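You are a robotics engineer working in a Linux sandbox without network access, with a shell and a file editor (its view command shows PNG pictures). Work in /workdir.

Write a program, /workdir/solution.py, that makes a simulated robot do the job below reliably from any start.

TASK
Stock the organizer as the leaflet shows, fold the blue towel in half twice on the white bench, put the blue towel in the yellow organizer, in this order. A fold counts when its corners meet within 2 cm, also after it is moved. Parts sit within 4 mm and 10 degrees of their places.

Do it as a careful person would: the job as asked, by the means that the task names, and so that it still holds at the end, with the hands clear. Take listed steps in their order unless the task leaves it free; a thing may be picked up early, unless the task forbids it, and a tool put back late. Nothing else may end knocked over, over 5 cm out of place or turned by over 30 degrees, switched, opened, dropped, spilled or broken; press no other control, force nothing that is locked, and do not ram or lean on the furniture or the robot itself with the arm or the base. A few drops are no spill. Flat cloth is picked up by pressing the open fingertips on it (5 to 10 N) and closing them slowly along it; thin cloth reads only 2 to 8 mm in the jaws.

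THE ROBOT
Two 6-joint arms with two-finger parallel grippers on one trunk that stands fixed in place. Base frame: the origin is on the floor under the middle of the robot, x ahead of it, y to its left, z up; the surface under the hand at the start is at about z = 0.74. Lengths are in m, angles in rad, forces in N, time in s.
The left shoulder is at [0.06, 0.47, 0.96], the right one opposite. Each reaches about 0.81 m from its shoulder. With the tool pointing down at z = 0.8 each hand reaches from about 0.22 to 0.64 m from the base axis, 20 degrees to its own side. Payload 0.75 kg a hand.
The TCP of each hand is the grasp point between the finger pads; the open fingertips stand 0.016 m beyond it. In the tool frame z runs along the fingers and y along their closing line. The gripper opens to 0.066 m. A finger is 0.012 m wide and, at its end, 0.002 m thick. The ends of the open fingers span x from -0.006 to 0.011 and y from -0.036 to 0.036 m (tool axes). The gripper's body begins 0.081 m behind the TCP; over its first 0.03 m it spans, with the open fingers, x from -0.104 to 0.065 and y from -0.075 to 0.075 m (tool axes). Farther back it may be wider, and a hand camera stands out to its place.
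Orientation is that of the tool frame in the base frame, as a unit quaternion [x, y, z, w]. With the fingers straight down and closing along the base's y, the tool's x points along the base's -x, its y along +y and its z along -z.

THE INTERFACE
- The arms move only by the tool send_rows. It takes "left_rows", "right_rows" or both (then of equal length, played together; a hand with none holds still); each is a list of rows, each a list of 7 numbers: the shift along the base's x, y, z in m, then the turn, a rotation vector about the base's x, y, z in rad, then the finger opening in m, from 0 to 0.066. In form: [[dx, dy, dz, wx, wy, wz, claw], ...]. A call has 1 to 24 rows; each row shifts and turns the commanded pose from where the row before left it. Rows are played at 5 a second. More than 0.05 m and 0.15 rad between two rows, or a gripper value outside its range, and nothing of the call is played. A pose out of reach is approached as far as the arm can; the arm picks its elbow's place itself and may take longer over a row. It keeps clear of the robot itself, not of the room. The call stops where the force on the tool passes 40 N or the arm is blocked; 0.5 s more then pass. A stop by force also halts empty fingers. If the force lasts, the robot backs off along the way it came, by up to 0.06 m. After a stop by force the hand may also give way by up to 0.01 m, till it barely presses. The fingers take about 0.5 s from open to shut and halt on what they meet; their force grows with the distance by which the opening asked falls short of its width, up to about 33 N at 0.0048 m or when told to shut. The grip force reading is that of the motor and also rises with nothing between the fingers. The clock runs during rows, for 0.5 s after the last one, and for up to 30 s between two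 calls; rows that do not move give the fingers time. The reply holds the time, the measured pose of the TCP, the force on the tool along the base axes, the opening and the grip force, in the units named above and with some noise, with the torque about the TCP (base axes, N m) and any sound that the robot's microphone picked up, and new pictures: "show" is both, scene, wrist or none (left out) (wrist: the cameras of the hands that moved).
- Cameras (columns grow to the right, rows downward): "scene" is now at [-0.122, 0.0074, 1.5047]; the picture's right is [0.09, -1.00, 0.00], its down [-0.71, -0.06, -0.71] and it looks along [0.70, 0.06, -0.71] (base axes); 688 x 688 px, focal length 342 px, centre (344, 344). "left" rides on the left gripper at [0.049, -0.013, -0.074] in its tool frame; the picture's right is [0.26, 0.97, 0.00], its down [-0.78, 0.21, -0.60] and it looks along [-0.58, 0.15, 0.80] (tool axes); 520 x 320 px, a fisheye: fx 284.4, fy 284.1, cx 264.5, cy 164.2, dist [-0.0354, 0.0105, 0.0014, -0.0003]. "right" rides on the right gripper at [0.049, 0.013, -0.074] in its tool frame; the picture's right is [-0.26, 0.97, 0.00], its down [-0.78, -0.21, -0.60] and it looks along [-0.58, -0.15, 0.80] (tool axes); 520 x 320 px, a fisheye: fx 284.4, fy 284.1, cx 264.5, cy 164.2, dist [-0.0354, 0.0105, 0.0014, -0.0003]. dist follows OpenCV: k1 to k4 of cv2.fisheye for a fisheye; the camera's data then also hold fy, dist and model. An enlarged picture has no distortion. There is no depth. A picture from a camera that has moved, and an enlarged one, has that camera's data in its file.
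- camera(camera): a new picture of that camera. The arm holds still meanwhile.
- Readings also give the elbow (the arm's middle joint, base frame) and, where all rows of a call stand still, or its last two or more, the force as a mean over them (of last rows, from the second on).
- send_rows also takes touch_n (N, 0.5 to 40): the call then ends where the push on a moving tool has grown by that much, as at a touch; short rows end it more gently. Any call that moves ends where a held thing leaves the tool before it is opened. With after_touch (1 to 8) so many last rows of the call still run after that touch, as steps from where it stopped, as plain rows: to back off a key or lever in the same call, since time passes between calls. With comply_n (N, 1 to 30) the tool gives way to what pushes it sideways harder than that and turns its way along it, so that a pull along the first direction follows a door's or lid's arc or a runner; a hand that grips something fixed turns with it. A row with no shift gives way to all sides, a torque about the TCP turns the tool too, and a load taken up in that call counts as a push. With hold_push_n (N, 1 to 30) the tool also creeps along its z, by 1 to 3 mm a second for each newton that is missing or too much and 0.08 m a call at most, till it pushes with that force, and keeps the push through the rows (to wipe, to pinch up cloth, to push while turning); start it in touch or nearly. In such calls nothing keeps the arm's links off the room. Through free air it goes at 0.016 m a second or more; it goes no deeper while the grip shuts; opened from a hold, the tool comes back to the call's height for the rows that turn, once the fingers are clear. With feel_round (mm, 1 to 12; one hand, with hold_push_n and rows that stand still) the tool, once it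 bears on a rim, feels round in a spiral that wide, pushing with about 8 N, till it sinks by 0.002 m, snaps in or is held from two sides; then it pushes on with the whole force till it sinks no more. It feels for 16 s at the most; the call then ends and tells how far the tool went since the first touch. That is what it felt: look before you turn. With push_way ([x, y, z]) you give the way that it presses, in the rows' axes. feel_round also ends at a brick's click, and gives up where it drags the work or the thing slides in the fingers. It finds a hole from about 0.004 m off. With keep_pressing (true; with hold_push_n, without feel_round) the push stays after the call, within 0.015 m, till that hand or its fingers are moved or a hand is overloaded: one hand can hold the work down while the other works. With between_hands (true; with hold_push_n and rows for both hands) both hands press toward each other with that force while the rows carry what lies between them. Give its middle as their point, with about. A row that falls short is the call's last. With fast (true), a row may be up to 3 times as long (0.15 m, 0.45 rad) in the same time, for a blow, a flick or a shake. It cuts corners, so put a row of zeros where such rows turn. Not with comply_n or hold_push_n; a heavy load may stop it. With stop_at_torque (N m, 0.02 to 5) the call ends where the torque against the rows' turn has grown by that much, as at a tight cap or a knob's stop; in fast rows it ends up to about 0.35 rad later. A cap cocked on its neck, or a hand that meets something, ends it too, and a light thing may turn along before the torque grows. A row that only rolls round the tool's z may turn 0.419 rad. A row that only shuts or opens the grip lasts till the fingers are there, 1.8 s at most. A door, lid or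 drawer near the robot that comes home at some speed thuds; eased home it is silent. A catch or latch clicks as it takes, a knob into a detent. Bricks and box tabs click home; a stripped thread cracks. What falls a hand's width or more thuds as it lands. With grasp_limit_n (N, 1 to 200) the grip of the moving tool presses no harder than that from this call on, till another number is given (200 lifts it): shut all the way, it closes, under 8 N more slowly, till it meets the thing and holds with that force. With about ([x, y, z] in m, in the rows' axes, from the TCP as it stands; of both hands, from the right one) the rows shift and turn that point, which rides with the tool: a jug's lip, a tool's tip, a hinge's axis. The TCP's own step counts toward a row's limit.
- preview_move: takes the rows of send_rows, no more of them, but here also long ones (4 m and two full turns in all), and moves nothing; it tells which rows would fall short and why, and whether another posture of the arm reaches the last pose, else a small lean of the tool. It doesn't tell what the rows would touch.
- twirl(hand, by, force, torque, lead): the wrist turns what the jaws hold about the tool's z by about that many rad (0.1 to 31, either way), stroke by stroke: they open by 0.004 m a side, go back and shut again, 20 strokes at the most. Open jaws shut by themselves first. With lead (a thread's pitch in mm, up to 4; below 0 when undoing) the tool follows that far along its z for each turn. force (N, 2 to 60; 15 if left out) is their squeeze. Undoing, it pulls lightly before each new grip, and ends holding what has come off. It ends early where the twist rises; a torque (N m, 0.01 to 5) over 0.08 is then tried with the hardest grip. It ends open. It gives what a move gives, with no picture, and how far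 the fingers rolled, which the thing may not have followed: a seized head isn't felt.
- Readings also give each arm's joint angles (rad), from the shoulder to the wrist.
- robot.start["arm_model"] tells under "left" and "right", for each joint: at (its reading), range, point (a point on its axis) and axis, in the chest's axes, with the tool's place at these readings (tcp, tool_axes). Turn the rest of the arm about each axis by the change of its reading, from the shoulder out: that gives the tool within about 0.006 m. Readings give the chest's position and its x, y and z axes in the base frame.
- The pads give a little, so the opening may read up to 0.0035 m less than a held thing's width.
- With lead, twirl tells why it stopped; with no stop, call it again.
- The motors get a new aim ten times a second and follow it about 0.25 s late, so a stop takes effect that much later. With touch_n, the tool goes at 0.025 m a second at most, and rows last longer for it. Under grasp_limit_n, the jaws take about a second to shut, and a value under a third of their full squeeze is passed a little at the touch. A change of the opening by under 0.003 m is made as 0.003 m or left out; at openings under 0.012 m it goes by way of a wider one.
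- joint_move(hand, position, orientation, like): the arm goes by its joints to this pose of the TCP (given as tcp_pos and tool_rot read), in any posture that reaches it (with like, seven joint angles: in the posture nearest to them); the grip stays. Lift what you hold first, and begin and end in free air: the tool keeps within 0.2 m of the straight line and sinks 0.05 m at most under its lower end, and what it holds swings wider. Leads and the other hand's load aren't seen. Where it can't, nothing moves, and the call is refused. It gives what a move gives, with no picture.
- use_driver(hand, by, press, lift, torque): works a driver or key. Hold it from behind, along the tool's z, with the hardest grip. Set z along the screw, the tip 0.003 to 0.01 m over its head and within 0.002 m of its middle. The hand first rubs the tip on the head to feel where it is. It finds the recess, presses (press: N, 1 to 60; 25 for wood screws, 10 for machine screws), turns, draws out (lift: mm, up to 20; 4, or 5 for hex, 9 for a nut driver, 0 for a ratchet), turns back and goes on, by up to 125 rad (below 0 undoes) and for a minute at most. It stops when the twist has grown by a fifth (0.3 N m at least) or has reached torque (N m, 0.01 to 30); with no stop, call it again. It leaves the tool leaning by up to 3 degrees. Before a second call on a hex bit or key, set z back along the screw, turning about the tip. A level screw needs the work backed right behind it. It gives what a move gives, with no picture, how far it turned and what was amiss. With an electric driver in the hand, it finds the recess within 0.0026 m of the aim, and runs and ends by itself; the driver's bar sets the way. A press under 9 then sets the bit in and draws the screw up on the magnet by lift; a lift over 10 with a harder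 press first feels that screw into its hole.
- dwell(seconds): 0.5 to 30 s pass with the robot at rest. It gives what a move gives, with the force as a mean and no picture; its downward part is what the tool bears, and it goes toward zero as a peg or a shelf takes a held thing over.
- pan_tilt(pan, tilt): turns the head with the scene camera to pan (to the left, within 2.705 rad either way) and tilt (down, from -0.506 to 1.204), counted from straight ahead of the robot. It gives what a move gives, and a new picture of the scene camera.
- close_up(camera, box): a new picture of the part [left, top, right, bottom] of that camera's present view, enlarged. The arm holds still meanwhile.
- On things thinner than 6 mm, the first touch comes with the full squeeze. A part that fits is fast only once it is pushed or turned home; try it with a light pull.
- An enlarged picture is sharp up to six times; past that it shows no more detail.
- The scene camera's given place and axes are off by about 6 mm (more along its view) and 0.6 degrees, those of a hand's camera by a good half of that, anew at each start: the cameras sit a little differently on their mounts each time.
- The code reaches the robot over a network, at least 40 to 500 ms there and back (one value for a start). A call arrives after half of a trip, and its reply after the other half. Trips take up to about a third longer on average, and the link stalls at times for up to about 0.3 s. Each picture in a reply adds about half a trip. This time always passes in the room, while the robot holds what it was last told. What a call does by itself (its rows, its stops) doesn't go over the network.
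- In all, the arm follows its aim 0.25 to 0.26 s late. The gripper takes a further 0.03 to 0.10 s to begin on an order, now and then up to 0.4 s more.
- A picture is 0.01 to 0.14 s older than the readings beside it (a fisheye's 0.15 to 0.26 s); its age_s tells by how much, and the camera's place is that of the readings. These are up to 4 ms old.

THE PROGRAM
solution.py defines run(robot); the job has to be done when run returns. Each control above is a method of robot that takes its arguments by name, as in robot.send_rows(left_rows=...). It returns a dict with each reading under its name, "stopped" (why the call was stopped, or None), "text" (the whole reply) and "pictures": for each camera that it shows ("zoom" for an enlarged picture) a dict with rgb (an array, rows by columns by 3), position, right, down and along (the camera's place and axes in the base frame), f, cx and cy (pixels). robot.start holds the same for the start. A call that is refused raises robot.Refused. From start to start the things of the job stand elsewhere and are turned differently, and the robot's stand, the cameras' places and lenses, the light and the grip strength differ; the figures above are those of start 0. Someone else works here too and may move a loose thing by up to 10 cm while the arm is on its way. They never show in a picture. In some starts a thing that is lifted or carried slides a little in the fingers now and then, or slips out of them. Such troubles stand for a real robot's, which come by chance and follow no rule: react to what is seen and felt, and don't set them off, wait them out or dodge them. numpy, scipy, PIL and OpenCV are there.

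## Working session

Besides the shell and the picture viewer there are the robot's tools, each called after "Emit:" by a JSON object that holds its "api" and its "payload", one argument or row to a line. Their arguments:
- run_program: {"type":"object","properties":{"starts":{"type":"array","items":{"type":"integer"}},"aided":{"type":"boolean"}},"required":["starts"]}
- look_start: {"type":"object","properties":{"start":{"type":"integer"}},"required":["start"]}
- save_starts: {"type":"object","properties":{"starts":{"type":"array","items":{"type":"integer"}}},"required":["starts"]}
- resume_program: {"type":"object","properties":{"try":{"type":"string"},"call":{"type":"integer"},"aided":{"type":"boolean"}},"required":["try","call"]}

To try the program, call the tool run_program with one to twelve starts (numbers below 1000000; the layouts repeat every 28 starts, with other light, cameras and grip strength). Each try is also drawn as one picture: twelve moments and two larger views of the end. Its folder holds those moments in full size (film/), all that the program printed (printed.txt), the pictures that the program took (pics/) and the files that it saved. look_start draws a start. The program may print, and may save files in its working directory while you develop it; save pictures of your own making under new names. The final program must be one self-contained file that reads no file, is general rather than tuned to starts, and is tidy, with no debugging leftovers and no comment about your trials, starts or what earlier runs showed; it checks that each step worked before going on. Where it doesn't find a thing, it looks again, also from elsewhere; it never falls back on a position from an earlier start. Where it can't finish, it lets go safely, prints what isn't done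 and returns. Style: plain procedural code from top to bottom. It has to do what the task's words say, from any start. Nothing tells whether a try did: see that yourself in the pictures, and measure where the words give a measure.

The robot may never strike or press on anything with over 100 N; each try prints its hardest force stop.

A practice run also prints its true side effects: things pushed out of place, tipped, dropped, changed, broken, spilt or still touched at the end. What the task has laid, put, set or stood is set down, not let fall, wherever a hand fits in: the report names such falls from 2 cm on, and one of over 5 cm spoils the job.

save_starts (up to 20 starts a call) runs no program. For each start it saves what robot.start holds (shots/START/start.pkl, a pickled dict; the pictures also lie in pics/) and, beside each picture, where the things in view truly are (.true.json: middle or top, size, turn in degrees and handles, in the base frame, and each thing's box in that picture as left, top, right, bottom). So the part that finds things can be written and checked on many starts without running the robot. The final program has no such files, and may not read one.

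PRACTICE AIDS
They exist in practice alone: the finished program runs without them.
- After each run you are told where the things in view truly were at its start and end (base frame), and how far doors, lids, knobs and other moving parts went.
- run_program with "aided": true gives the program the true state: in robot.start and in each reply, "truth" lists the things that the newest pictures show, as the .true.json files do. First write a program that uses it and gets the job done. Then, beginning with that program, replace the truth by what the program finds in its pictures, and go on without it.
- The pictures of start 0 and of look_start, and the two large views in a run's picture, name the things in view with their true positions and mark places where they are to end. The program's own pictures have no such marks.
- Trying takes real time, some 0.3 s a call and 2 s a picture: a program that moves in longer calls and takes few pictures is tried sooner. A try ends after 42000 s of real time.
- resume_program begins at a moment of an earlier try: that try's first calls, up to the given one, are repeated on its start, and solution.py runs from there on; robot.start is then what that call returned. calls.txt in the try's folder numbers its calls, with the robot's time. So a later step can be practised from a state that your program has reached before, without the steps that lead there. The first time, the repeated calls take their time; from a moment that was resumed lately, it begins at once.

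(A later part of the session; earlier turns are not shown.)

```bash
cd /workdir; cat dev/p6_fold.py; cat dev/e28.py dev/e38.py dev/e39.py dev/x_resume.py dev/x_towel.py
```

```text
# ---------------------------------------------------------------- folding the towel

INSET = 0.022                # how far from its sides the towel's end is held


def near_pair(corners):
    """The near corners of four."""
    edge = bearing(corners[3] - corners[0])
    return {hand: {'point': corners[k], 'inward': heading(edge - np.pi / 2 - SIDE[hand] * np.pi / 4)} for hand, k in (('left', 3), ('right', 0))}


def lies_as(outline, shares, leeway=1):
    """The corners of the towel and its sides' full lengths, if it lies flat with these shares of them ahead and across. Else None."""
    corners, missing, crooked = fit_sides(outline)
    log('   fit', shares, corners is not None and (mm(side_lengths(corners)), mm(missing), mm(crooked), mm(corners[0])))
    if crooked < 0.008 * leeway and missing.max() < 0.016 * leeway:
        for sides in (SIDES[::-1], SIDES):
            if np.abs(side_lengths(corners) - np.tile((sides * shares)[::-1], 2) - 0.002).max() < 0.013 * leeway:
                return corners, sides
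    return None


def side_grips(points):
    """Both hands' pinches just inside these points of the towel's sides. Or None."""
    along, grips = unit(points['left'] - points['right']), {}
    for hand, point in points.items():
        yaw = bearing(-SIDE[hand] * along)
        pose = level_tips(hand, at(point + 0.016 * heading(yaw), CLOTH + 0.001), yaw, 0, 0.95)
        grips[hand] = pose and {'pose': pose, 'yaw': yaw, 'lean': np.arcsin(pose[1][:2, 2] @ heading(yaw)), 'opening': 0.04, 'drift': (0, 0)}
    return grips if all(grips.values()) else None


def side_points(corners, share):
    return {'left': corners[3] + share * (corners[2] - corners[3]), 'right': corners[0] + share * (corners[1] - corners[0])}


def fold_first(robot, corners, length, breadth):
    """Lifts the flat towel by its middle line and lays both halves down toward the robot."""
    pair, middles = near_pair(corners), side_points(corners, 0.5)
    along, ahead = frame_of(pair)
    for hand, camera in hover(robot, side_grips(side_points(corners, 0.05))).items():
        for way, aside in ((-ahead, -SIDE[hand] * along), (SIDE[hand] * along, ahead)):
            beyond = edge_in(camera, pair[hand]['point'] + 0.045 * aside, bearing(way))
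            middles[hand] = middles[hand] + (beyond or 0) * way
            log('   edge', hand, beyond and mm(beyond))
        dump(camera, 'over_' + hand[0])
    grips = side_grips(middles)
    if grips is None:
        return
    hover(robot, grips, None)
    if not close_on_cloth(robot, grips, 8, 0.006):
        return
    (x, y), width = fold_corner() + [0.12, breadth / 2], breadth - 0.022
    log('   middle', *[mm(tips(hand) - at(middles[hand], BENCH)) for hand in ARM], [round(float(ARM[hand]['lean']), 2) for hand in ARM])
    if not lead_edge(robot, [((tips('left')[0] + x) / 2, length / 2 - 0.04), (x, length / 2 + 0.022)], width, y):
        return drop_out(robot)
    lead_edge(robot, [(x, length / 2 + 0.022)], width, y, 0.3)
    peek(robot, 'hang1', at_=np.array([x, y, 0.85]), half=0.22)
    swing(robot, np.array([(-0.12, 0), (-0.08, -0.07), (-0.02, -0.14), (0.01, -0.16)]) * [1, length / SIDES[1]])
    peek(robot, 'landed', at_=np.array([x - 0.05, y, 0.76]), half=0.22)
    lead_edge(robot, [(x + 0.025, 0.012), (x + 0.05, 0.008)], width, y, 0.015)
    open_along(robot, np.array([1, 0]))
    leave_cloth(robot, list(ARM))
    TOWEL['middle'] = np.array([x - 0.03, y])


def open_along(robot, way):
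    """Opens both hands while they go on a little way, which leaves the cloth lying."""
    send(robot, {hand: [(share * at(0.012 * way, 0.004), DOWN) for share in (0, 0.2, 0.6, 1, 1)] for hand in ARM},
         {hand: [0.012, 0.035, 0.05, 0.05] for hand in ARM})


def curling(hand, point, inward, side, bite, roll, lean=0):
    """The grip on an edge: the finger on one side rests on the towel, the other comes up to it along the bench. Or None."""
    yaw, opening = bearing(inward) - side * np.pi / 2, bite + 0.014
    pose = level_tips(hand, at(point + (bite - opening / 2) * inward, CLOTH + 0.001), yaw, lean, 0.95)
    return pose and {'pose': rolled(pose, yaw, side * roll), 'yaw': yaw, 'lean': lean, 'opening': opening, 'drift': opening / 2 * inward}


def end_grips(pair):
    """Both hands' grips for the folded towel's end between two corners, or None."""
    along, ahead = frame_of(pair)
    leans = {'left': np.interp(edge_length(pair), [0.14, 0.17], [0.33, 0.15]), 'right': 0.72}      # which keep the hands apart
    grips = {hand: curling(hand, corner['point'] - SIDE[hand] * INSET * along, ahead, SIDE[hand], 0.036, 0.054, leans[hand])
             for hand, corner in pair.items()}
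    return grips if all(grips[hand] and room_at(pair[hand]['point']) > 0.012 for hand in ARM) else None


def lead_end(robot, frame, stations, step=0.02):
    """Leads the held end through stations: the way ahead of a left corner (x, y, heading), the height and the hands' pitch."""
    width = norm(tips('left') - tips('right'))
    return lead_cloth(robot, {hand: [[*on_organizer((x, -INSET - k * width), BENCH + z, frame), frame[2] - SIDE[hand] * np.pi / 2,
                                      ARM[hand]['lean'], pitch / (1 + k)] for x, z, pitch in stations]
                              for k, hand in enumerate(ARM)}, step)


def far_end(camera, guess, width):
    """The far left corner (x, y, heading) of the half that lies, from its far edge and the sides next to it."""
    blue = is_blue(camera['rgb'])
    bare = ~blue & (cv2.GaussianBlur(camera['rgb'], (0, 0), 1).mean(2) > 0.45 * WHITE['scene'].mean())
    shades = cv2.GaussianBlur(np.dstack([blue, bare]).astype(np.float32), (0, 0), 2)
    marks = np.array([(0, -y, 1, 0, 1) for y in np.arange(0.004, width - 0.02, 0.004)]
                     + [(-x, y, 0, side, weight * (1.5 - x / 0.06)) for x in np.arange(0.004, 0.08, 0.004)
                        for y, side, weight in ((0, 1, 1), (-width, -1, 0.4))])

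    def score(poses):
        inside, outside = (sample(camera, on_organizer(marks[:, :2] + way * marks[:, 2:4], CLOTH + 0.002, poses), shades)
                           for way in (-0.0025, 0.0025))
        return (inside[..., 0] * outside[..., 1]) @ marks[:, 4]

    steps = np.meshgrid(np.arange(-0.06, 0.061, 0.004), np.arange(-0.04, 0.041, 0.004), np.arange(-0.45, 0.46, 0.05))
    poses = guess + np.stack(steps, -1).reshape(-1, 3)
    pose, best = climb(score, poses[np.argmax(score(poses))], [0.002, 0.002, 0.025])
    log('   far end', mm(pose), '%.1f' % best, nearest_true(at(pose, CLOTH)))
    return pose if best > 10 else guess.copy()


def fold_second(robot, pair, length, breadth):
    """Takes both layers by their near end and turns them over onto the far end, like a page. Tells whether it did."""
    grips = end_grips(pair)
    for hand, camera in (hover(robot, grips) if grips else {}).items():
        seen = corner_in(camera, pair[hand])
        dump(camera, 'over_' + hand[0]); log('   over', hand, seen is not None and (mm(seen - pair[hand]['point']), nearest_true(at(seen, CLOTH))))
        pair[hand]['point'] = pair[hand]['point'] if seen is None else seen
    grips = end_grips(pair)
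    if not grips or not close_on_cloth(robot, grips, 10, 0.006):
        return False
    back = length - 0.055
    guess = np.array([max(TOP['edges'][0] + length / 2 + 0.015, 0.25 + back), tips('left')[1] + INSET, -0.03])
    held = lead_end(robot, guess, [(tips('left')[0] - guess[0] - 0.015, 0.04, -0.1), (-back, 0.085, 0)])
    camera = scene_zoom(robot, on_organizer((-0.05, -0.07), CLOTH + 0.02, guess), 0.17); dump(camera, 'up_s')
    corner = far_end(camera, guess, breadth)
    tell(robot, corner, 'held', ['left'])
    if not held or not lead_end(robot, corner, [(0.01 - length / 2, 0.088, 0.1), (-0.09, 0.06, 0.25), (-0.055, 0.035, 0.3)]):
        lead_end(robot, guess, [(-back, 0.08, 0), (-back, 0.02, 0)])
        let_go(robot, list(ARM), 0.05)
        return False
    camera = hand_view(robot, 'left'); dump(camera, 'near_l')
    seen = corner_in(camera, {'point': corner[:2], 'inward': -heading(corner[2] + np.pi / 4)})
    log('   corner', seen is not None and (mm(seen - corner[:2]), nearest_true(at(seen, CLOTH))))
    corner[:2] = corner[:2] if seen is None else seen
    for short, z in ((0.032, 0.024), (0.023, 0.016)):
        lead_end(robot, corner, [(-short, z, 0.3)], 0.013)
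    tell(robot, corner, 'low2', ['left'])
    open_along(robot, heading(corner[2]))
    lead_end(robot, corner, [(-0.006, 0.016, 0), (0.024, 0.014, 0)], 0.013)
    leave_cloth(robot, list(ARM))
    TOWEL['middle'] = on_organizer((-length / 4, -breadth / 2), 0, corner)[:2]
    return True


def fold_again(robot, corners, length):
    """Turns the folded towel so that its open side faces left, and folds it from its near end. Tells whether it did."""
    axis = bearing(corners[3] + corners[2] - corners[0] - corners[1])
    for _ in range(4):
        if abs(axis) > 0.3 or end_grips(near_pair(corners)) is None:
            if not wheel(robot, corners.mean(0), axis, 0.1, fold_corner() + [length / 2, 0.09], -axis - 0.05):
                return False
        elif fold_second(robot, near_pair(corners), length, edge_length(near_pair(corners)) - 0.002):
            return True
        found = lies_as(look_at_towel(robot), [1, 0.5], 1.3)
        snap('turned'); log('  TURNED', true_gaps(), found is not None)
        if found is None:
            break
        corners = found[0]
        axis = bearing(corners[1] + corners[2] - corners[0] - corners[3])
    return False


def open_towel(robot, outline, state):
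    """Does one thing toward laying the towel flat: spreads it from two corners, drags it by one or shakes it out."""
    score, pair = best_pair(outline)
    enough = 0.28 * 0.7 ** len(state['drags']) * np.interp(area_of(outline) / SIDES.prod(), [0.55, 0.8], [1, 0.3])
    drag = plan_drag(outline, state['drags']) if score < enough else None
    state['tries'] += 1
    if (state['folded'] and box_of(outline)[1] < 0.23) or state['tries'] > 7 + 3 * (score > 0.4) or (drag is None and score < 0.06):
        snap('shake %.2f' % score)
        shake_out(robot, outline)
        state.update(drags=[], tries=0, folded=False)
    elif drag is not None:
        snap('drag %.2f' % score, [(drag['corner']['point'], drag['end'])])
        if not drag_towel(robot, drag):
            return
        state['drags'] = [(rot_z(drag['turn'])[:2, :2] @ way, 0.6 * weight) for way, weight in state['drags'] + [(-unit(drag['body']), 1.6)]]
    else:
        snap('pair %.2f' % score, [(pair['right']['point'], pair['left']['point'])])
        if not spread_towel(robot, pair, take_top_corner if state['folded'] or (PAR.get('pinch') and score > 0.5) else take_corner):
            return
        state.update(drags=[], folded=False)
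    TOWEL['missed'].clear()


def fold_towel(robot):
    """Opens the heap and folds the towel twice. Tells whether the folds came out right."""
    state = {'drags': [], 'tries': 0, 'folded': False}
    for _ in range(60):
        outline = look_at_towel(robot)
        log('LOOK', 'area %.2f' % (area_of(outline) / SIDES.prod()))
        flat = lies_as(outline, [1, 1], 1.6)
        if flat is None or any(side_grips(side_points(flat[0], share)) is None for share in (0.05, 0.53)):
            open_towel(robot, outline, state)
            continue
        snap('fold')
        corners, (length, breadth) = flat
        fold_first(robot, corners, length, breadth)
        state.update(tries=0, folded=True)
        half = lies_as(look_at_towel(robot), [0.5, 1])
        snap('F1'); log('FOLD1', true_gaps(), half is not None)
        if half is not None and fold_again(robot, half[0], breadth):
            quarter = lies_as(look_at_towel(robot), [0.5, 0.5])
            snap('F2'); log('FOLD2', spread4(), true_gaps(), quarter is not None)
            if quarter is not None:
                return True
    return False


# ---------------------------------------------------------------- putting the towel away

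TRAY, HALF_TRAY = np.array([0.055, 0]), np.array([0.106, 0.123])


def tray_entry():
    """The heading over the tray's nearest free wall, and how far that wall is from the tray's middle."""
    walls = ((-np.pi / 2, HALF_TRAY[1]), (np.pi, HALF_TRAY[0]), (np.pi / 2, HALF_TRAY[1]))
    return min(((wrap(ORGANIZER['pose'][2] + way), half) for way, half in walls), key=lambda wall: abs(wall[0] + np.pi / 2))


def turn_to(robot, outline, front, goal, place):
    """Shoves the folded towel to a place, with the side that faces the heading front toward the heading goal.
    Returns its outline and that side's heading."""
    for _ in range(3):
        middle, _, _, angle = box_of(outline)
        front += wrap(4 * (angle - front)) / 4
        turn = wrap(goal - front)
        if abs(turn) < 0.22 and norm(place - middle) < 0.035:
            break
        if not any(shove(robot, middle, middle + share * (place - middle), turn) for share in (1, 0.7, 0.4, 0)):
            shove(robot, middle, place, 0)
            turn = 0
        outline, front = look_at_towel(robot), front + turn
        log('  TURNED', true_gaps(), box_of(outline))
    return outline, front + wrap(4 * (box_of(outline)[3] - front)) / 4


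def crease_grip(point, front, bite=0.02):
    return curling('right', point, -heading(front), 1, bite, 0.2)


def take_crease(robot, outline, front):
    """Takes the folded towel by the very edge of the crease that faces this heading. Tells whether it holds it."""
    middle, way = box_of(outline)[0], heading(front)
    point = middle + ((outline - middle) @ way)[np.abs(cross(way, outline - middle)) < 0.01].max() * way
    for bite in (0.02, 0.027):
        grip = crease_grip(point, front, bite)
        beyond = grip and edge_in(hover(robot, {'right': grip})['right'], point, front, CLOTH + 0.005)
        log('   crease', beyond)
        point = point + (beyond or 0) * way
        grip = crease_grip(point, front, bite)
        if beyond is not None and grip and close_on_cloth(robot, {'right': grip}, 8, 0.006):
            return True
    return False


def draw_into_tray(robot, depth):
    """Draws the held towel, which is so deep, over the wall into the tray and lets go."""
    (entry, half), tray = tray_entry(), on_organizer(TRAY + [0.012, 0], 0)[:2]
    peek(robot, 'T1', ['right'])
    end = min(depth / 2 - 0.01, half - 0.045)
    stations = ((-half - 0.027, 0.8), (-0.05, 0.8), (end, 0.78), (end, FLOOR + 0.014))
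    lead_cloth(robot, {'right': [[*tips('right')[:2], 0.785, ARM['right']['yaw']]]
                       + [[*(tray + along * heading(entry)), z, entry + np.pi / 2] for along, z in stations]}, 0.02)
    peek(robot, 'T3', ['right'])
    let_go(robot, ['right'], 0.036)
    TOWEL['middle'] = tray


def beyond_tray(outline):
    """How far the outline reaches over the tray's walls."""
    return (np.abs(in_organizer(outline) - TRAY) - HALF_TRAY).max()


def put_towel_in(robot):
    """Puts the folded towel, whose last crease faces the robot, in the tray. Tells whether it lies within the walls."""
    front, outline = np.pi, look_at_towel(robot)
    for _ in range(6):
        (entry, half), tray, middle = tray_entry(), on_organizer(TRAY, 0)[:2], box_of(outline)[0]
        if beyond_tray(outline) < 0.006:
            return True
        if beyond_tray(middle[None]) < -0.03:
            shove(robot, middle, tray, 0, FLOOR + 0.002)
        else:
            if organizer_gap(outline).min() > -0.02:
                place = tray - (half + 0.125) * heading(entry)
                while crease_grip(place + 0.11 * heading(entry) + [0.02, 0.02], entry) is None and place[0] > 0.4:
                    place = place - [0.01, 0]
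                outline, front = turn_to(robot, outline, front, entry, place)
                snap('staged')
            front += wrap(4 * (box_of(outline)[3] - front)) / 4
            if take_crease(robot, outline, front):
                draw_into_tray(robot, np.ptp(outline @ heading(front)))
        outline = look_at_towel(robot)
        snap('T', mid=(0.52, -0.15)); log('PUT', true_gaps(), box_of(outline), mm(beyond_tray(outline)))
    return beyond_tray(outline) < 0.006

def run(robot):
    begin(robot); LIMIT[0] = TRUTH['time'] + 600; PAR['pinch'] = start_no() in (1, 3, 7, 9, 21, 4)
    try:
        look_over_bench(robot); home = ORGANIZER['pose']
        back = make_room(robot)
        if not fold_towel(robot): return log('NOT FOLDED')
        LIMIT[0] += 80
        ok = put_towel_in(robot); log('IN', ok, spread4())
        if ok: log('BACK', slide_back(robot, back), mm(ORGANIZER['pose'] - home)); look_at_towel(robot); log('END', spread4(), true_gaps())
    except GiveUp as e: log('GIVEUP', e)

def run(robot):
    v = VAR[0] = pop(); resumed(robot, '075_start0/top01.pkl'); log('VARIANT', v); PAR.update(eval('dict(%s)' % v.split(':')[1]))
    for h in ARM: ARM[h]['camera'] = mounted(hand_view(robot, h), tcp(h))
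    outline = look_at_towel(robot); lies_as(outline, [1, 1])
    for take in (take_top_corner, take_corner):
        spread_towel(robot, best_pair(outline)[1], take)
        outline = look_at_towel(robot); snap('laid'); log(lies_as(outline, [1, 1]) is not None)

def run(robot):
    v = VAR[0] = pop(); resumed(robot, v.split(':')[0]); log('VARIANT', v); PAR.update(eval('dict(%s)' % v.split(':')[1]))
    for h in ARM: ARM[h]['camera'] = mounted(hand_view(robot, h), tcp(h))
    LIMIT[0] = TRUTH['time'] + PAR.get('limit', 200)
    try:
        if fold_towel(robot) and PAR.get('put'): log('IN', put_towel_in(robot), spread4())
    except GiveUp as e: log('GIVEUP', e)

def resumed(robot, dumpfile):
    note(robot.start); note(robot.dwell(seconds=0.5))
    A,S,V=pickle.load(open('/workdir/cache/cal%d.pkl'%start_no(),'rb')); SCENE.update(S)
    for h in ARM: ARM[h]['error']=A[h]['error']; ARM[h]['fingers']=A[h]['fingers']; ARM[h]['grip']=min(ARM[h]['width'],OPEN)
    SCENE['picture']=note(robot.camera(camera='scene'))['pictures']['scene']
    D=pickle.load(open('/workdir/runs/'+dumpfile,'rb')); TOP.update(D['top']); ORGANIZER.update(D['org']); LEAFLET.update(D['leaf'])
    WHITE.update(scene=white_of(SCENE['bench']), left=white_of(V['left']), right=white_of(V['right']))
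    OFFS.append((D['tc'][0]-np.array(D['truth']['own_corners'])[0])[:2]); TOWEL['middle']=D['tc'].mean(0)[:2]
def peek(robot, tag, hands=(), half=0.2, at_=None):
    p = np.mean([tcp(h)[0] for h in hands], 0) - [0, 0, 0.03] if at_ is None else at_
    dump(scene_zoom(robot, p, half), tag + '_s')
    for h in hands: dump(hand_view(robot, h), tag + '_' + h[0])
    log('  ', tag, mm(tc()) if 'blue towel' in TRUTH else '', [ARM[h]['width'] for h in hands], true_gaps())
def tell(robot, corner, tag, hands):
    def rel(p): return str(mm((p[:2] - corner[:2]) @ rot_z(corner[2])[:2, :2]) + mm(p[2] - BENCH)).replace(' ', '')
    dump(scene_zoom(robot, on_organizer((-0.06, -0.07), CLOTH + 0.02, corner), 0.17), tag + '_s')
    for h in hands: dump(hand_view(robot, h), tag + '_' + h[0])
    log('      ' + tag, *[rel(tips(h)) for h in ARM if 'tip' in ARM[h]], '|', *[rel(p) for p in (tc() if 'blue towel' in TRUTH else [])])
def spread4():
    if 'blue towel' not in TRUTH: return ''
    T = tc(); return 'MAX %d' % (1e3 * norm(T[:, None] - T).max())
def from_above(robot, outline, tag, hand='left'):
    middle = at(box_of(outline)[0], CLOTH); yaw = bearing(middle - SHOULDER[hand]); axes = tool(yaw, -0.3)
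    mount = ARM[hand]['camera']; position = middle + [0, 0, 0.27] - 0.08 * at(heading(yaw), 0) - axes @ mount['pos']
    while not reaches(hand, position, axes) and position[0] > 0.2:
        position = position - 0.01 * at(heading(yaw), 0); axes = rot(-0.035 * at(heading(yaw + np.pi / 2), 0)) @ axes
    move(robot, hand, position, axes, 0.048, grip=OPEN); dump(hand_view(robot, hand), tag + '_above')
def look_away(robot): robot.pan_tilt(pan=0.0, tilt=-0.5)

def mm(v, d=0): return ((np.asarray(v) * 1e3).round(d) if d else (np.asarray(v) * 1e3).round().astype(int)).ravel().tolist()
OFFS = []
def tc(): return corners() + (at(np.median(OFFS, 0), 0) if OFFS else 0)
def learn_offset(outline):
    C = outline_corners(outline)
    for p in corners():
        c = min(C, key=lambda c: norm(c['point'] - p[:2]))
        if p[2] < 0.7425 and abs(c['angle'] - 1.57) < 0.3 and norm(c['point'] - p[:2]) < 0.018: OFFS.append(c['point'] - 0.001 * c['inward'] - p[:2])
def nearest_true(p):
    if 'blue towel' not in TRUTH: return ''
    k = np.argmin(norm(tc() - p)); return 'c%d%s' % (k, str(mm(tc()[k] - p)).replace(' ', ''))
def true_gaps():
    if 'blue towel' not in TRUTH: return ''
    T = tc(); return ' '.join('%d-%d%s' % (j, i, str(mm(T[j] - T[i])).replace(' ', '')) for i in range(4) for j in range(4) if (T[i][2], i) < (T[j][2], j) and norm(T[i] - T[j]) < 0.07)
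def snap(tag,arrows=(),mid=(0.52,0.2),half=0.33):
    cam=TOWEL['camera']; g=level_grid(mid,half,0.001,0.743); im=sample(cam,g)[::-1,::-1,::-1].copy()
    px=lambda q:(int((mid[1]+half-q[1])*1e3),int((mid[0]+half-q[0])*1e3)); T=TRUTH.get('blue towel')
    for k,p in enumerate(tc() if T else []):
        u=px(on_level(cam['pos'],unit(p-cam['pos']),0.743))
        cv2.circle(im,u,3,(0,0,255),1); cv2.putText(im,'%d:%d'%(k,round((p[2]-0.74)*1e3)),(u[0]+5,u[1]),0,0.7,(0,0,255),2)
    for a,b in arrows: cv2.arrowedLine(im,px(a),px(b),(0,160,0),2,tipLength=0.08)
    cv2.putText(im,'s%d.%d %s'%(start_no(),SHOT[0],tag),(5,36),0,1.2,(0,100,0),3)
    cv2.imwrite('top%02d.png'%SHOT[0],im); dump(cam,tag,'top%02d.pkl'%SHOT[0]); SHOT[0]+=1
    log('TOP',SHOT[0]-1,tag,T and T['lies_open'],T and mm(tc()))
def dump(cam,tag,fn=None,**more):
    if fn is None: fn='w%03d_%s.pkl'%(KEPT[0],tag); KEPT[0]+=1
    T=TRUTH.get('blue towel')
    pickle.dump(dict(more,arm={h:{k:v for k,v in ARM[h].items() if k in ('tip','yaw','lean','pitch','inner','grip','slack')} for h in ARM},cam=cam,tag=tag,truth=T,tc=T and tc(),top=dict(TOP,towel=None),org=dict(ORGANIZER),leaf=dict(LEAFLET),pose={h:tcp(h) for h in ARM},tips={h:tips(h) for h in ARM if 'tip' in ARM[h]}),open(fn,'wb'))
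def wide(robot, tag, z=0.9):
    cam = scene_zoom(robot, at(fold_corner() + [0.07, 0.16], z), 0.25); dump(cam, tag); log('  ', tag, mm(tc()) if 'blue towel' in TRUTH else '', [ARM[h]['width'] for h in ARM], true_gaps())
```

```bash
cd /workdir; grep -n "^def \|^[A-Z_]* = \|^[A-Z_, ]* = " dev/p1_core.py | cut -c1-150; sed -n '/^def scene_zoom/,/^def [a-z_]*(.*):$/p' dev/p1_core.py | head -30; sed -n '/^def hand_view/,+8p;/^def hand_camera/,+8p;/^def tool/,+4p' dev/p1_core.py; cat dev/sp.py; cat dev/x_dev.py
```

```text
9:BENCH = 0.74
10:SHOULDER = {'left': np.array([0.06, 0.47, 0.96]), 'right': np.array([0.06, -0.47, 0.96])}
11:SIDE = {'left': 1, 'right': -1}
12:UPPER_ARM, BEND, FOREARM, HAND = np.hypot(0.0595, 0.3), np.arctan2(0.0595, 0.3), 0.3, 0.1998
13:REACH = 0.59                 # the farthest that the wrist is sent from the shoulder
14:TIP = 0.016                  # the fingertips beyond the TCP
15:OPEN = 0.066
16:DOWN = np.diag([-1.0, 1.0, -1.0])
17:UP = np.array([0.0, 0.0, 1.0])
20:ARM = {hand: {'slack': np.zeros(6), 'grip': OPEN, 'error': np.zeros(14)} for hand in SHOULDER}
21:SCENE = {'error': np.zeros(6)}
30:def rot(vector):
34:def rot_y(angle):
38:def rot_z(angle):
42:def norm(vectors):
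46:def unit(vectors):
50:def wrap(angle):
54:def bearing(vector):
58:def heading(angle):
62:def at(point, z):
66:def tool(yaw, tilt=0.0):
71:def turn_between(a, b):
75:def yaw_of(hand, pose):
81:def line(hand, start, end, step=0.035, turn=0.13):
93:def forward(hand, q):
100:def inverse(hand, position, axes):
112:def reaches(hand, position, axes, reach=REACH):
118:def joint_error(q, error):
125:def true_pose(hand, read, error):
130:def read_joints(hand, pose):
136:def lead(q, slack):
143:def tcp(hand):
149:def given_camera(picture):
155:def scene_camera(picture, error):
161:def hand_camera(picture, hand, read, error):
169:def lens(camera, angle):
173:def project(camera, points):
184:def rays(camera, pixels):
195:def on_level(origin, directions, z=BENCH):
199:def sample(camera, points, image=None, outside=0):
206:def level_grid(middle, half, pitch, z=BENCH):
211:def box_around(camera, points):
218:def scene_zoom(robot, middle, half):
226:def hand_view(robot, hand):
231:def mounted(camera, pose):
236:def covered(camera, clouds, margin=0):
246:def note(reply):
255:def send(robot, commands, grips, **options):
277:def follow(robot, paths, grip=None, **options):
293:def move(robot, hand, position, axes, step=0.035, **options):
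297:def move_through(robot, hand, poses, step=0.035, **options):
304:def settle(robot, hand, position, axes, within=0.0015, tries=3):
312:def hold_still(robot, hand, grips, **options):
318:def parked(hand):
325:def scratches(camera, middle, half):
354:def laid_out(camera, marks):
359:def finger_mask(pictures):
366:FINGER_CORNERS = np.array([[0.0072, -0.0334, TIP], [0.0072, 0.0334, TIP]])
369:def fingertip_pixels(camera, read, mask):
383:def rough_error(hand, views, tree):
402:def fit_errors(scene_marks, views, tips):
437:SURVEY = [((0.36, 0.47, 0.93, 0.0, 0.0), (0.36, -0.36, 0.95, 0.0, 0.0)),
452:def calibrate(robot):
def scene_zoom(robot, middle, half):
    """An enlarged picture of the scene camera round a point."""
    camera = scene_camera(SCENE['picture'], SCENE['error'])
    corners = [middle + half * (a * camera['axes'][:, 0] + b * camera['axes'][:, 1]) for a in (-1, 1) for b in (-1, 1)]
    picture = note(robot.close_up(camera='scene', box=box_around(camera, corners)))['pictures']['zoom']
    return scene_camera(picture, SCENE['error'])


def hand_view(robot, hand):
def tool(yaw, tilt=0.0):
    """Fingers down, closing across the heading yaw, their tips tilted toward that heading."""
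    return rot_z(yaw) @ rot_y(-tilt) @ DOWN


def hand_camera(picture, hand, read, error):
    camera = given_camera(picture)
    position, axes = true_pose(hand, read, error)
    camera.update(pos=position + axes @ ((camera['pos'] - read[0]) @ read[1] + error[6:9]),
                  axes=axes @ rot(error[9:12]) @ read[1].T @ camera['axes'])
    return camera


def lens(camera, angle):
def hand_view(robot, hand):
    picture = note(robot.camera(camera=hand))['pictures'][hand]
    return hand_camera(picture, hand, ARM[hand]['read'], ARM[hand]['error'])


def mounted(camera, pose):
    """A hand's camera in the tool's axes."""
    return dict(camera, pos=(camera['pos'] - pose[0]) @ pose[1], axes=pose[1].T @ camera['axes'])

import sys,re,glob,numpy as np,ast
run=sys.argv[1]
for d in sorted(glob.glob(f'/workdir/runs/{run}_start*'),key=lambda d:int(d.split('start')[-1])):
    L=open(d+'/log.txt').read().split('\n'); cur=None
    for l in L:
        m=re.match(r'\d+ TOP (\d+) (\w+) ?([\d.]*) ([\d.]+) (\[.*\])',l)
        if m:
            C=np.array(ast.literal_eval(m[5])).reshape(4,3)
            if cur and cur.get('cast') is not None:
                r,lf=cur['right'],cur['left']; a,b=cur['C'][r[0]],cur['C'][lf[0]]; e=b-a; body=cur['C'].mean(0)-a; way='R' if e[1]*body[0]-e[0]*body[1]>0 else 'W'
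                free=[k for k in range(4) if k not in (r[0],lf[0])]; sides=np.linalg.norm(C-np.roll(C,-1,0),axis=1)-[297,333,297,333]
                print('s%-2s.%-2s'%(d.split('start')[-1],cur['n']),way,'%s c%d%-14s %s c%d%-14s'%(r[2],r[0],r[1],lf[2],lf[0],lf[1]),'tipx',cur['cast'][free,0],'->',m[4],'sides',sides.round().astype(int),'z',C[:,2]-741,'nearx',C[[r[0],lf[0]],0])
            cur=dict(n=m[1],C=C) if m[2]=='pair' else None
        elif cur:
            m=re.search(r'(nip|pinch) (left|right)',l)
            if m: kind=m[1][0]
            m=re.search(r"closed \('(\w+)', [\d.]+, 'c(\d)(\[.*\])'",l)
            if m: cur[m[1]]=(int(m[2]),m[3],kind)
            m=re.search(r' cast (\[[^]]*\])',l)
            if m: cur['cast']=np.array(ast.literal_eval(m[1])).reshape(4,3)

import pickle, os, time, json
LOG=[]; TRUTH={}
_note=note
def note(reply):
    if reply.get('truth'):
        for t in reply['truth']:
            if 'nipple' not in t['name'] and 'centre' in t: TRUTH[t['name']]=t
        TRUTH['all']=reply['truth']
    if 'time' in reply: TRUTH['time']=reply['time']
    return _note(reply)
def log(*a):
    with open('log.txt','a') as f: print('%.0f'%TRUTH.get('time',0),*a,file=f)
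np.set_printoptions(precision=4,suppress=True,linewidth=200)
def start_no(): return int(os.getcwd().split('start')[-1].split('_')[0])
def cached_calibrate(robot):
    note(robot.start); fn='/workdir/cache/cal%d.pkl'%start_no()
    if os.path.exists(fn):
        follow(robot, {hand: line(hand, tcp(hand), parked(hand), 0.045) for hand in ARM})
        pic = note(robot.pan_tilt(pan=0.08, tilt=0.85))['pictures']['scene']
        A,S,V=pickle.load(open(fn,'rb')); SCENE.update(S); SCENE['picture']=pic
        for h in ARM: ARM[h]['error']=A[h]['error']; ARM[h]['fingers']=A[h]['fingers']
        return V
    t0=time.time(); V=calibrate(robot); log('cal',time.time()-t0,[len(V[h]) for h in V],SCENE['error'],[ARM[h]['error'] for h in ARM])
    pickle.dump((ARM,SCENE,V),open(fn,'wb')); pickle.dump(TRUTH,open(fn.replace('cal','truth'),'wb'))
    follow(robot, {hand: line(hand, tcp(hand), (tcp(hand)[0]+[0,0,0.1],tool(0)), 0.045) for hand in ARM})
    follow(robot, {hand: line(hand, tcp(hand), parked(hand), 0.045) for hand in ARM})
    return V
def corners(): return np.array(TRUTH['blue towel']['own_corners'])

_send=send
def send(robot,commands,grips,**o):
    t0=TRUTH.get('time',0); r=_send(robot,commands,grips,**o); n=len(next(iter(commands.values())))
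    if n<5 and r['time']-t0>5.5 and not o.get('hold_push_n') and not o.get('touch_n'): log('  SLOW %.1f'%(r['time']-t0),r['text'][:260].replace('\n',' | '))
    if r['stopped']: log('  STOP',r['stopped'][11:82],r['left_wrist_force'],r['right_wrist_force'])
    return r
SHOT=[0]
def truth_box():
    o=TRUTH['yellow organizer']; a=np.radians(o['yaw']+90)
    return {'middle':np.array(o['centre'][:2]),'yaw':a}
KEPT=[0]
def keep(tag,hand,view,nipple,held=None):
    cam={k:v for k,v in view.items() if k not in('colour','classes')}
    pickle.dump(dict(tag=tag,hand=hand,cam=cam,mount=ARM[hand]['camera']|{'rgb':None},pose=tcp(hand),width=ARM[hand]['width'],k=NIPPLES.index(nipple) if False else [n is nipple for n in NIPPLES].index(True),held=held,nipples=[dict(n) for n in NIPPLES],org=ORGANIZER['pose'],white=dict(WHITE),truth=TRUTH.get('all')),open('k%03d_%s.pkl'%(KEPT[0],tag),'wb')); KEPT[0]+=1
def log_truth():
    out=[]
    for n in NIPPLES:
        T=[t for t in TRUTH.get('all',[]) if t['name'].startswith(n['kind']) and abs(t['size'][2]-n['length'])<0.003]
        out.append(n['state'][:2]+(':%d/%d'%(1e3*norm(np.array(T[0]['centre'])-n['middle']),T[0]['tilt']) if T and n['middle'] is not None else ''))
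    log('TRUTH',*out)
def begin(robot):
    V = cached_calibrate(robot)
    for h in ARM: ARM[h]['camera'] = mounted(hand_view(robot, h), tcp(h))
    WHITE.update(scene=white_of(SCENE['bench']), left=white_of(V['left']), right=white_of(V['right']))
    find_bench([read_view(c, 'scene') for c in SCENE['bench']])
    H = cv2.dilate(ARM['right']['fingers'].astype(np.uint8), np.ones((5, 5)))
    return [read_view(c, 'right', H) for c in V['right']]
def keep_views(views):
    pickle.dump(dict(views=[{k:v for k,v in w.items() if k not in('colour','classes')}|{'seen':w['colour'][...,3]>0.5} for w in views],nipples=[dict(n) for n in NIPPLES],org=ORGANIZER['pose'],white=dict(WHITE),top=dict(TOP),truth=TRUTH.get('all')),open('s%03d.pkl'%KEPT[0],'wb'))
def experiment(robot): pass
LIMIT=[1e9]
_follow=follow
def follow(robot,paths,grip=None,**o):
    if TRUTH.get('time',0)>LIMIT[0]: LIMIT[0]=1e9; raise GiveUp('time limit')
    return _follow(robot,paths,grip,**o)
```

```bash
cd /workdir; cat dev/p4_slide.py | head -60; python3 dev/sp.py 080 | tr -s ' ' | cut -c1-170 | head -50
```

```text
# ---------------------------------------------------------------- making room on the bench

ASIDE = {'left': (np.array([0.3, 0.6, 0.93]), tool(0.3)), 'right': (np.array([0.27, -0.47, 0.97]), tool(0.3))}
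EASY_REACH = 0.56            # a more stretched arm reads its own friction as a high force
SPIN = 0.028                 # pushed this far (m) beside its centre of mass, the organizer turns by 1 rad per m


def cross(a, b):
    return a[..., 0] * b[..., 1] - a[..., 1] * b[..., 0]


def low_tip(axes):
    """The lowest point of the fingertips, in the tool's axes."""
    return np.stack(np.broadcast_arrays(0.002 + 0.006 * np.clip(-axes[..., 2, 0] / 0.1, -1, 1), 0, TIP), -1)


def strain(hand, positions, axes):
    return np.maximum(norm(positions - HAND * axes[..., 2] - SHOULDER[hand]) - EASY_REACH, 0)


def stand_aside(robot):
    """Takes the empty hands out of the scene camera's view of the bench's middle."""
    for _ in range(2):
        paths = {}
        for hand in ARM:
            position, axes = tcp(hand)
            if norm(position - ASIDE[hand][0]) > 0.04 and 'tip' not in ARM[hand]:
                clear = position + max(0.92 - position[2], 0) * (UP - 0.5 * axes[:, 2] * [1, 1, 0]), axes
                paths[hand] = line(hand, (position, axes), clear, 0.048) + line(hand, clear, ASIDE[hand], 0.048)
        if paths:
            follow(robot, paths)


def leaflet_gap(points):
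    behind, aside = np.moveaxis((points[..., :2] - LEAFLET['pose'][:2]) @ rot_z(LEAFLET['pose'][2])[:2, :2], -1, 0)
    return np.maximum(-behind, np.abs(aside) - 0.21)


def organizer_corners(poses=None):
    return on_organizer(HALF_ORGANIZER * [[1, 1], [-1, -1], [1, -1], [-1, 1]], BENCH, poses)[..., :2]


def organizer_weight():
    """The organizer's centre of mass, in its own axes."""
    seated = in_state('seated')
    masses = np.array([0.5] + [140 * nipple['radius'] * nipple['length'] for nipple in seated])
    return masses @ ([(-0.035, 0)] + [nipple['place'] for nipple in seated]) / masses.sum()


def possible_pushes():
    """Pushes with the open fingertips on each side of the organizer. Yields their poses and the organizer's along them."""
    weight, gone = organizer_weight(), np.arange(0, 0.42, 0.003)
    for side in np.arange(4) * np.pi / 2:
        normal, across = heading(side), heading(side + np.pi / 2)
        half = HALF_ORGANIZER @ np.abs(across) - 0.042
        for place in np.r_[np.linspace(-half, half, 9), weight @ across + np.array([-0.012, 0, 0.012])]:
            yaws = ORGANIZER['pose'][2] + gone * (weight @ across - place) / SPIN
            centres = on_organizer(weight, 0)[:2] + 0.003 * (np.cumsum(heading(yaws + side), 1).T - heading(yaws[0] + side))
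s0 .1 W n c2[-3,-1,15] p c3[10,-2,2] tipx [627 589] -> 0.93 sides [ -5 -76 -14 1] z [ 0 0 12 12] nearx [304 241]
s0 .2 W n c2[0,-4,18] p c1[5,-7,-1] tipx [574 599] -> 0.71 sides [ -85 -94 -3 -102] z [ 1 21 7 0] nearx [292 327]
s0 .3 R n c2[2,-8,17] n c1[-2,-37,5] tipx [557 621] -> 0.83 sides [ -73 -106 -55 -1] z [ 0 6 32 0] nearx [303 318]
s0 .4 W n c2[14,-18,14] p c3[28,-21,22] tipx [607 576] -> 0.64 sides [ -20 -176 -68 -100] z [ 0 13 13 7] nearx [330 316]
s0 .5 W n c1[2,-2,18] n c0[0,-1,14] tipx [571 585] -> 0.83 sides [ -21 -94 -10 -100] z [11 11 12 0] nearx [316 322]
s0 .6 R n c1[22,-3,11] n c0[11,7,18] tipx [625 602] -> 0.88 sides [-19 -96 -3 -62] z [ 6 11 6 0] nearx [326 301]
s0 .7 R n c1[17,-1,15] n c0[14,13,13] tipx [628 638] -> 0.87 sides [-15 -99 -3 -57] z [ 5 14 5 0] nearx [310 295]
s0 .8 W n c2[1,-1,11] n c3[6,-9,0] tipx [555 599] -> 0.84 sides [ -5 -100 -14 -97] z [ 0 0 17 2] nearx [332 313]
s1 .1 R n c2[-21,10,13] n c1[0,-9,0] tipx [623 580] -> 0.79 sides [ -4 -63 -17 -177] z [ 0 0 10 2] nearx [276 256]
s1 .2 R n c2[-5,-2,10] n c1[-3,-6,-1] tipx [613 574] -> 0.75 sides [ -3 -43 -26 -161] z [ 0 0 19 2] nearx [283 268]
s1 .5 W p c2[-7,-8,9] n c3[-49,-29,9] tipx [578 568] -> 0.81 sides [ -3 -70 -42 -134] z [ 0 10 8 0] nearx [258 330]
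s1 .6 W n c1[5,-1,9] p c0[32,16,10] tipx [606 589] -> 0.84 sides [ -29 -86 -1 -125] z [14 16 0 0] nearx [317 329]
s1 .7 R p c1[0,-11,20] p c0[9,-28,31] tipx [617 600] -> 0.79 sides [ -22 -114 -2 -128] z [10 16 0 0] nearx [344 345]
s1 .8 R p c1[14,-14,12] p c0[19,18,-8] tipx [592 621] -> 0.79 sides [ -16 -125 -3 -118] z [ 6 18 0 0] nearx [342 346]
s2 .3 W n c1[33,79,-2] n c2[-6,7,13] tipx [377 355] -> 0.69 sides [ -1 -2 -57 -132] z [0 0 0 0] nearx [548 284]
s2 .4 W n c0[-7,-2,13] n c1[0,-2,11] tipx [529 602] -> 0.89 sides [-20 -65 -17 -50] z [4 0 0 0] nearx [264 242]
s2 .5 W n c0[-7,1,17] p c3[10,-13,-2] tipx [617 550] -> 0.69 sides [-69 -61 -95 -39] z [18 2 0 0] nearx [333 312]
s2 .6 W n c0[13,-14,14] p c1[26,-25,0] tipx [609 568] -> 0.81 sides [-73 -86 -30 -76] z [19 2 0 0] nearx [302 312]
s2 .9 W n c1[-14,43,-4] n c2[-2,4,12] tipx [503 526] -> 0.69 sides [-179 -24 -117 -9] z [ 0 8 14 12] nearx [370 302]
s2 .10 W n c0[-2,-3,14] n c3[0,2,13] tipx [623 569] -> 0.83 sides [ -61 -4 -102 -37] z [34 5 0 7] nearx [322 300]
s4 .4 R n c1[4,-1,16] p c0[-30,-6,9] tipx [595 657] -> 1.0 sides [ -5 4 -2 -10] z [8 5 0 0] nearx [283 276]
s6 .1 R n c2[1,-8,19] n c0[27,15,4] tipx [528 632] -> 0.56 sides [-80 -58 -13 -3] z [ 0 0 22 0] nearx [362 360]
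s6 .2 W n c2[-26,-11,15] n c3[-1,-4,-4] tipx [568 631] -> 0.79 sides [ -7 -126 -16 -132] z [ 0 0 12 2] nearx [360 362]
s6 .5 W n c2[11,-9,17] p c1[9,-14,-5] tipx [637 625] -> 0.67 sides [ -13 -117 -61 -133] z [ 2 -8 -42 0] nearx [324 298]
s7 .1 W n c2[-32,17,3] p c3[25,-10,20] tipx [626 626] -> 0.83 sides [ -4 -21 -24 -113] z [0 1 0 2] nearx [306 355]
s7 .2 R n c2[1,0,3] n c3[19,-64,-3] tipx [618 658] -> 0.93 sides [ -5 -6 -63 -91] z [0 1 9 1] nearx [313 339]
s7 .3 W p c2[-25,-17,7] p c1[18,-13,-1] tipx [610 585] -> 0.84 sides [ -88 -35 -106 -1] z [1 2 7 0] nearx [383 369]
s7 .4 R p c2[4,3,-1] p c1[-4,6,33] tipx [630 631] -> 0.86 sides [-49 -48 -92 1] z [ 1 34 22 0] nearx [356 346]
s7 .5 R p c2[-2,2,30] p c1[-6,8,34] tipx [634 520] -> 0.82 sides [ -53 -74 -121 -9] z [ 1 34 27 0] nearx [341 341]
s7 .6 R p c2[5,6,32] p c1[-4,6,33] tipx [601 497] -> 0.8 sides [ -53 -64 -140 -29] z [ 2 33 28 0] nearx [336 341]
s7 .7 R p c2[4,6,31] p c1[-5,9,37] tipx [592 511] -> 0.77 sides [ -96 -25 -120 -11] z [ 2 26 26 0] nearx [332 355]
s7 .8 R p c2[-17,-13,23] p c1[-5,6,44] tipx [613 506] -> 0.78 sides [ -66 -18 -118 -10] z [ 1 28 27 0] nearx [339 356]
s7 .9 R p c2[-14,-8,25] p c1[5,2,-8] tipx [618 531] -> 0.78 sides [ -66 -24 -114 -9] z [ 1 2 28 0] nearx [336 357]
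s8 .1 R n c2[-4,2,16] n c0[-11,20,24] tipx [509 552] -> 0.48 sides [-30 -41 -22 -20] z [ 8 3 27 0] nearx [292 258]
s8 .5 W n c2[-8,0,18] n c3[1,-1,4] tipx [550 610] -> 0.86 sides [ -5 -58 -21 -82] z [ 0 3 17 2] nearx [319 303]
s8 .10 R p c1[-29,-5,10] n c0[-5,1,18] tipx [632 640] -> 0.96 sides [-19 -17 -17 -29] z [ 2 11 0 0] nearx [255 267]
s8 .13 R p c1[-17,-11,15] p c0[-27,18,12] tipx [607 647] -> 0.95 sides [-26 -19 -16 -18] z [ 6 12 1 0] nearx [284 283]
s9 .1 W n c1[-29,-3,5] p c2[30,-11,31] tipx [664 598] -> 0.8 sides [ -24 -17 -153 2] z [ 0 0 13 1] nearx [339 421]
s9 .9 R n c1[1,-4,19] n c2[75,-41,-7] tipx [681 531] -> 0.78 sides [ -2 -8 -187 -1] z [ 0 2 0 13] nearx [354 450]
s9 .10 W n c1[-3,-3,22] p c0[14,-27,14] tipx [671 667] -> 0.75 sides [ -26 -103 -33 -117] z [14 16 0 0] nearx [413 415]
s9 .11 R p c1[-12,-11,1] p c0[-10,7,31] tipx [643 729] -> 0.77 sides [-50 -85 -22 -6] z [4 2 0 0] nearx [379 348]
s13.1 R n c2[3,-5,16] n c1[4,8,1] tipx [660 691] -> 0.97 sides [-15 -10 -2 -3] z [ 0 -28 4 0] nearx [345 320]
s13.4 W p c2[-24,-11,17] p c3[11,-23,28] tipx [691 710] -> 0.84 sides [ -3 -103 -31 -95] z [ 0 0 18 34] nearx [425 428]
s13.5 R n c2[26,-16,13] n c3[4,0,-1] tipx [707 699] -> 0.85 sides [ -3 -124 -15 -63] z [ 0 0 5 -2] nearx [414 344]
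s13.7 R p c2[3,7,22] n c3[16,15,-5] tipx [739 632] -> 0.84 sides [ -4 -119 -13 -60] z [ 0 0 18 3] nearx [388 403]
s21.6 R n c1[-21,5,3] n c0[1,6,14] tipx [728 615] -> 0.72 sides [ -74 -7 -133 -98] z [ 0 9 11 0] nearx [353 349]
s21.10 W n c3[5,1,22] n c1[-31,30,9] tipx [633 521] -> 0.61 sides [ -5 -146 -49 -64] z [0 3 1 5] nearx [380 441]
s21.11 W n c3[7,2,20] n c0[10,-9,-2] tipx [465 660] -> 0.36 sides [ -65 -114 -17 -114] z [ 3 0 0 27] nearx [361 559]
s23.13 W p c0[-24,0,-1] n c3[-2,-6,-1] tipx [305 395] -> 0.38 sides [-124 -150 -171 -39] z [ 2 0 0 10] nearx [257 406]
```

```bash
cd /workdir
ls runs/080_start4 | head -80 | tr '\n' ' '; cat dev/mm.py; cat dev/lib.py | head -20; sed -n '/^def sample/,/^def scene_zoom/p' dev/p1_core.py
```

```text
calls.txt film film.png log.txt pics printed.txt solution.py top00.pkl top00.png top01.pkl top01.png top02.pkl top02.png top03.pkl top03.png top04.pkl top04.png top05.pkl top05.png top06.pkl top06.png top07.pkl top07.png top08.pkl top08.png top09.pkl top09.png top10.pkl top10.png w000_hang_s.pkl w001_cast_s.pkl w002_over_l.pkl w003_over_r.pkl w004_hang1_s.pkl w005_landed_s.pkl w006_over_l.pkl w007_over_r.pkl w008_up_s.pkl w009_held_s.pkl w010_held_l.pkl w011_near_l.pkl w012_low2_s.pkl w013_low2_l.pkl w014_T1_s.pkl w015_T1_r.pkl w016_T3_s.pkl w017_T3_r.pkl # mm.py RUN cols size pattern... : montage of raw dumps, e.g. 0:hang_s 4:half:1
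import sys,glob,pickle,cv2,numpy as np
sys.path.insert(0,'/workdir/dev')
exec(open('/workdir/dev/p1_core.py').read())
run,cols,size=sys.argv[1],int(sys.argv[2]),int(sys.argv[3]); ims=[]
for spec in sys.argv[4:]:
    s,tag,*k=spec.split(':'); F=sorted(glob.glob(f'/workdir/runs/{run}_start{s}/w*_{tag}.pkl')) if not tag.isdigit() else [f'/workdir/runs/{run}_start{s}/top{int(tag):02d}.pkl']
    for i,f in enumerate(F):
        if k and str(i) not in k[0].split(','): continue
        D=pickle.load(open(f,'rb')); c=D['cam']; im=c['rgb'][...,::-1].copy(); sc=size/max(im.shape[:2])
        im=cv2.resize(im,None,fx=sc,fy=sc,interpolation=cv2.INTER_AREA)
        if D.get('tc') is not None:
            for j,p in enumerate(D['tc']):
                u=tuple(int(v) for v in project(c,p)*sc); cv2.circle(im,u,2,(0,0,255),1); cv2.putText(im,str(j),(u[0]+3,u[1]),0,0.4,(0,0,255),1)
        cv2.putText(im,f'{s} {tag} {i}',(3,14),0,0.5,(0,255,0),1); ims.append(im)
H=max(i.shape[0] for i in ims); ims=[cv2.copyMakeBorder(i,0,H-i.shape[0],0,size-i.shape[1],0) for i in ims]
ims+=[ims[0]*0]*(-len(ims)%cols)
cv2.imwrite('/workdir/view/a.png',np.vstack([np.hstack(ims[i:i+cols]) for i in range(0,len(ims),cols)]))
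import sys,pickle,glob,json
exec(open('/workdir/dev/p1_core.py').read()); exec(open('/workdir/dev/p2_see.py').read()); exec(open('/workdir/dev/p3_stock.py').read())
np.set_printoptions(precision=4,suppress=True,linewidth=200)
def load(s):
    A,S,V=pickle.load(open(f'/workdir/cache/cal{s}.pkl','rb')); SCENE.update(S)
    for h in ARM: ARM[h].update(A[h])
    T=json.load(open(f'/workdir/shots/{s%28}/pics/000_scene.true.json'))['things']
    return V,T
def sheet(ims,cols,fn='/workdir/view/a.png'):
    h=max(i.shape[0] for i in ims); w=max(i.shape[1] for i in ims)
    ims=[cv2.copyMakeBorder(np.ascontiguousarray(i),0,h-i.shape[0],0,w-i.shape[1],0) for i in ims]; ims+=[ims[0]*0]*(-len(ims)%cols)
    cv2.imwrite(fn,np.vstack([np.hstack(ims[i:i+cols]) for i in range(0,len(ims),cols)])[...,::-1])

def mm(v): return (np.asarray(v) * 1e3).round().astype(int).ravel().tolist()
def sample(camera, points, image=None, outside=0):
    """The picture's values where these points (a grid) appear in it."""
    pixels = project(camera, points).astype(np.float32)
    return cv2.remap(camera['rgb'] if image is None else image, pixels[..., 0], pixels[..., 1], cv2.INTER_LINEAR,
                     borderValue=outside)


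def level_grid(middle, half, pitch, z=BENCH):
    steps = np.arange(-half, half, pitch)
    return np.stack(np.broadcast_arrays(middle[0] + steps[:, None], middle[1] + steps[None], z), -1)


def box_around(camera, points):
    pixels = project(camera, np.asarray(points))
    size = camera['rgb'].shape[1::-1]
    low, high = np.clip(pixels.min(0), 0, np.subtract(size, 12)), np.clip(pixels.max(0), 12, size)
    return [int(low[0]), int(low[1]), int(max(high[0], low[0] + 12)), int(max(high[1], low[1] + 12))]


def scene_zoom(robot, middle, half):
```

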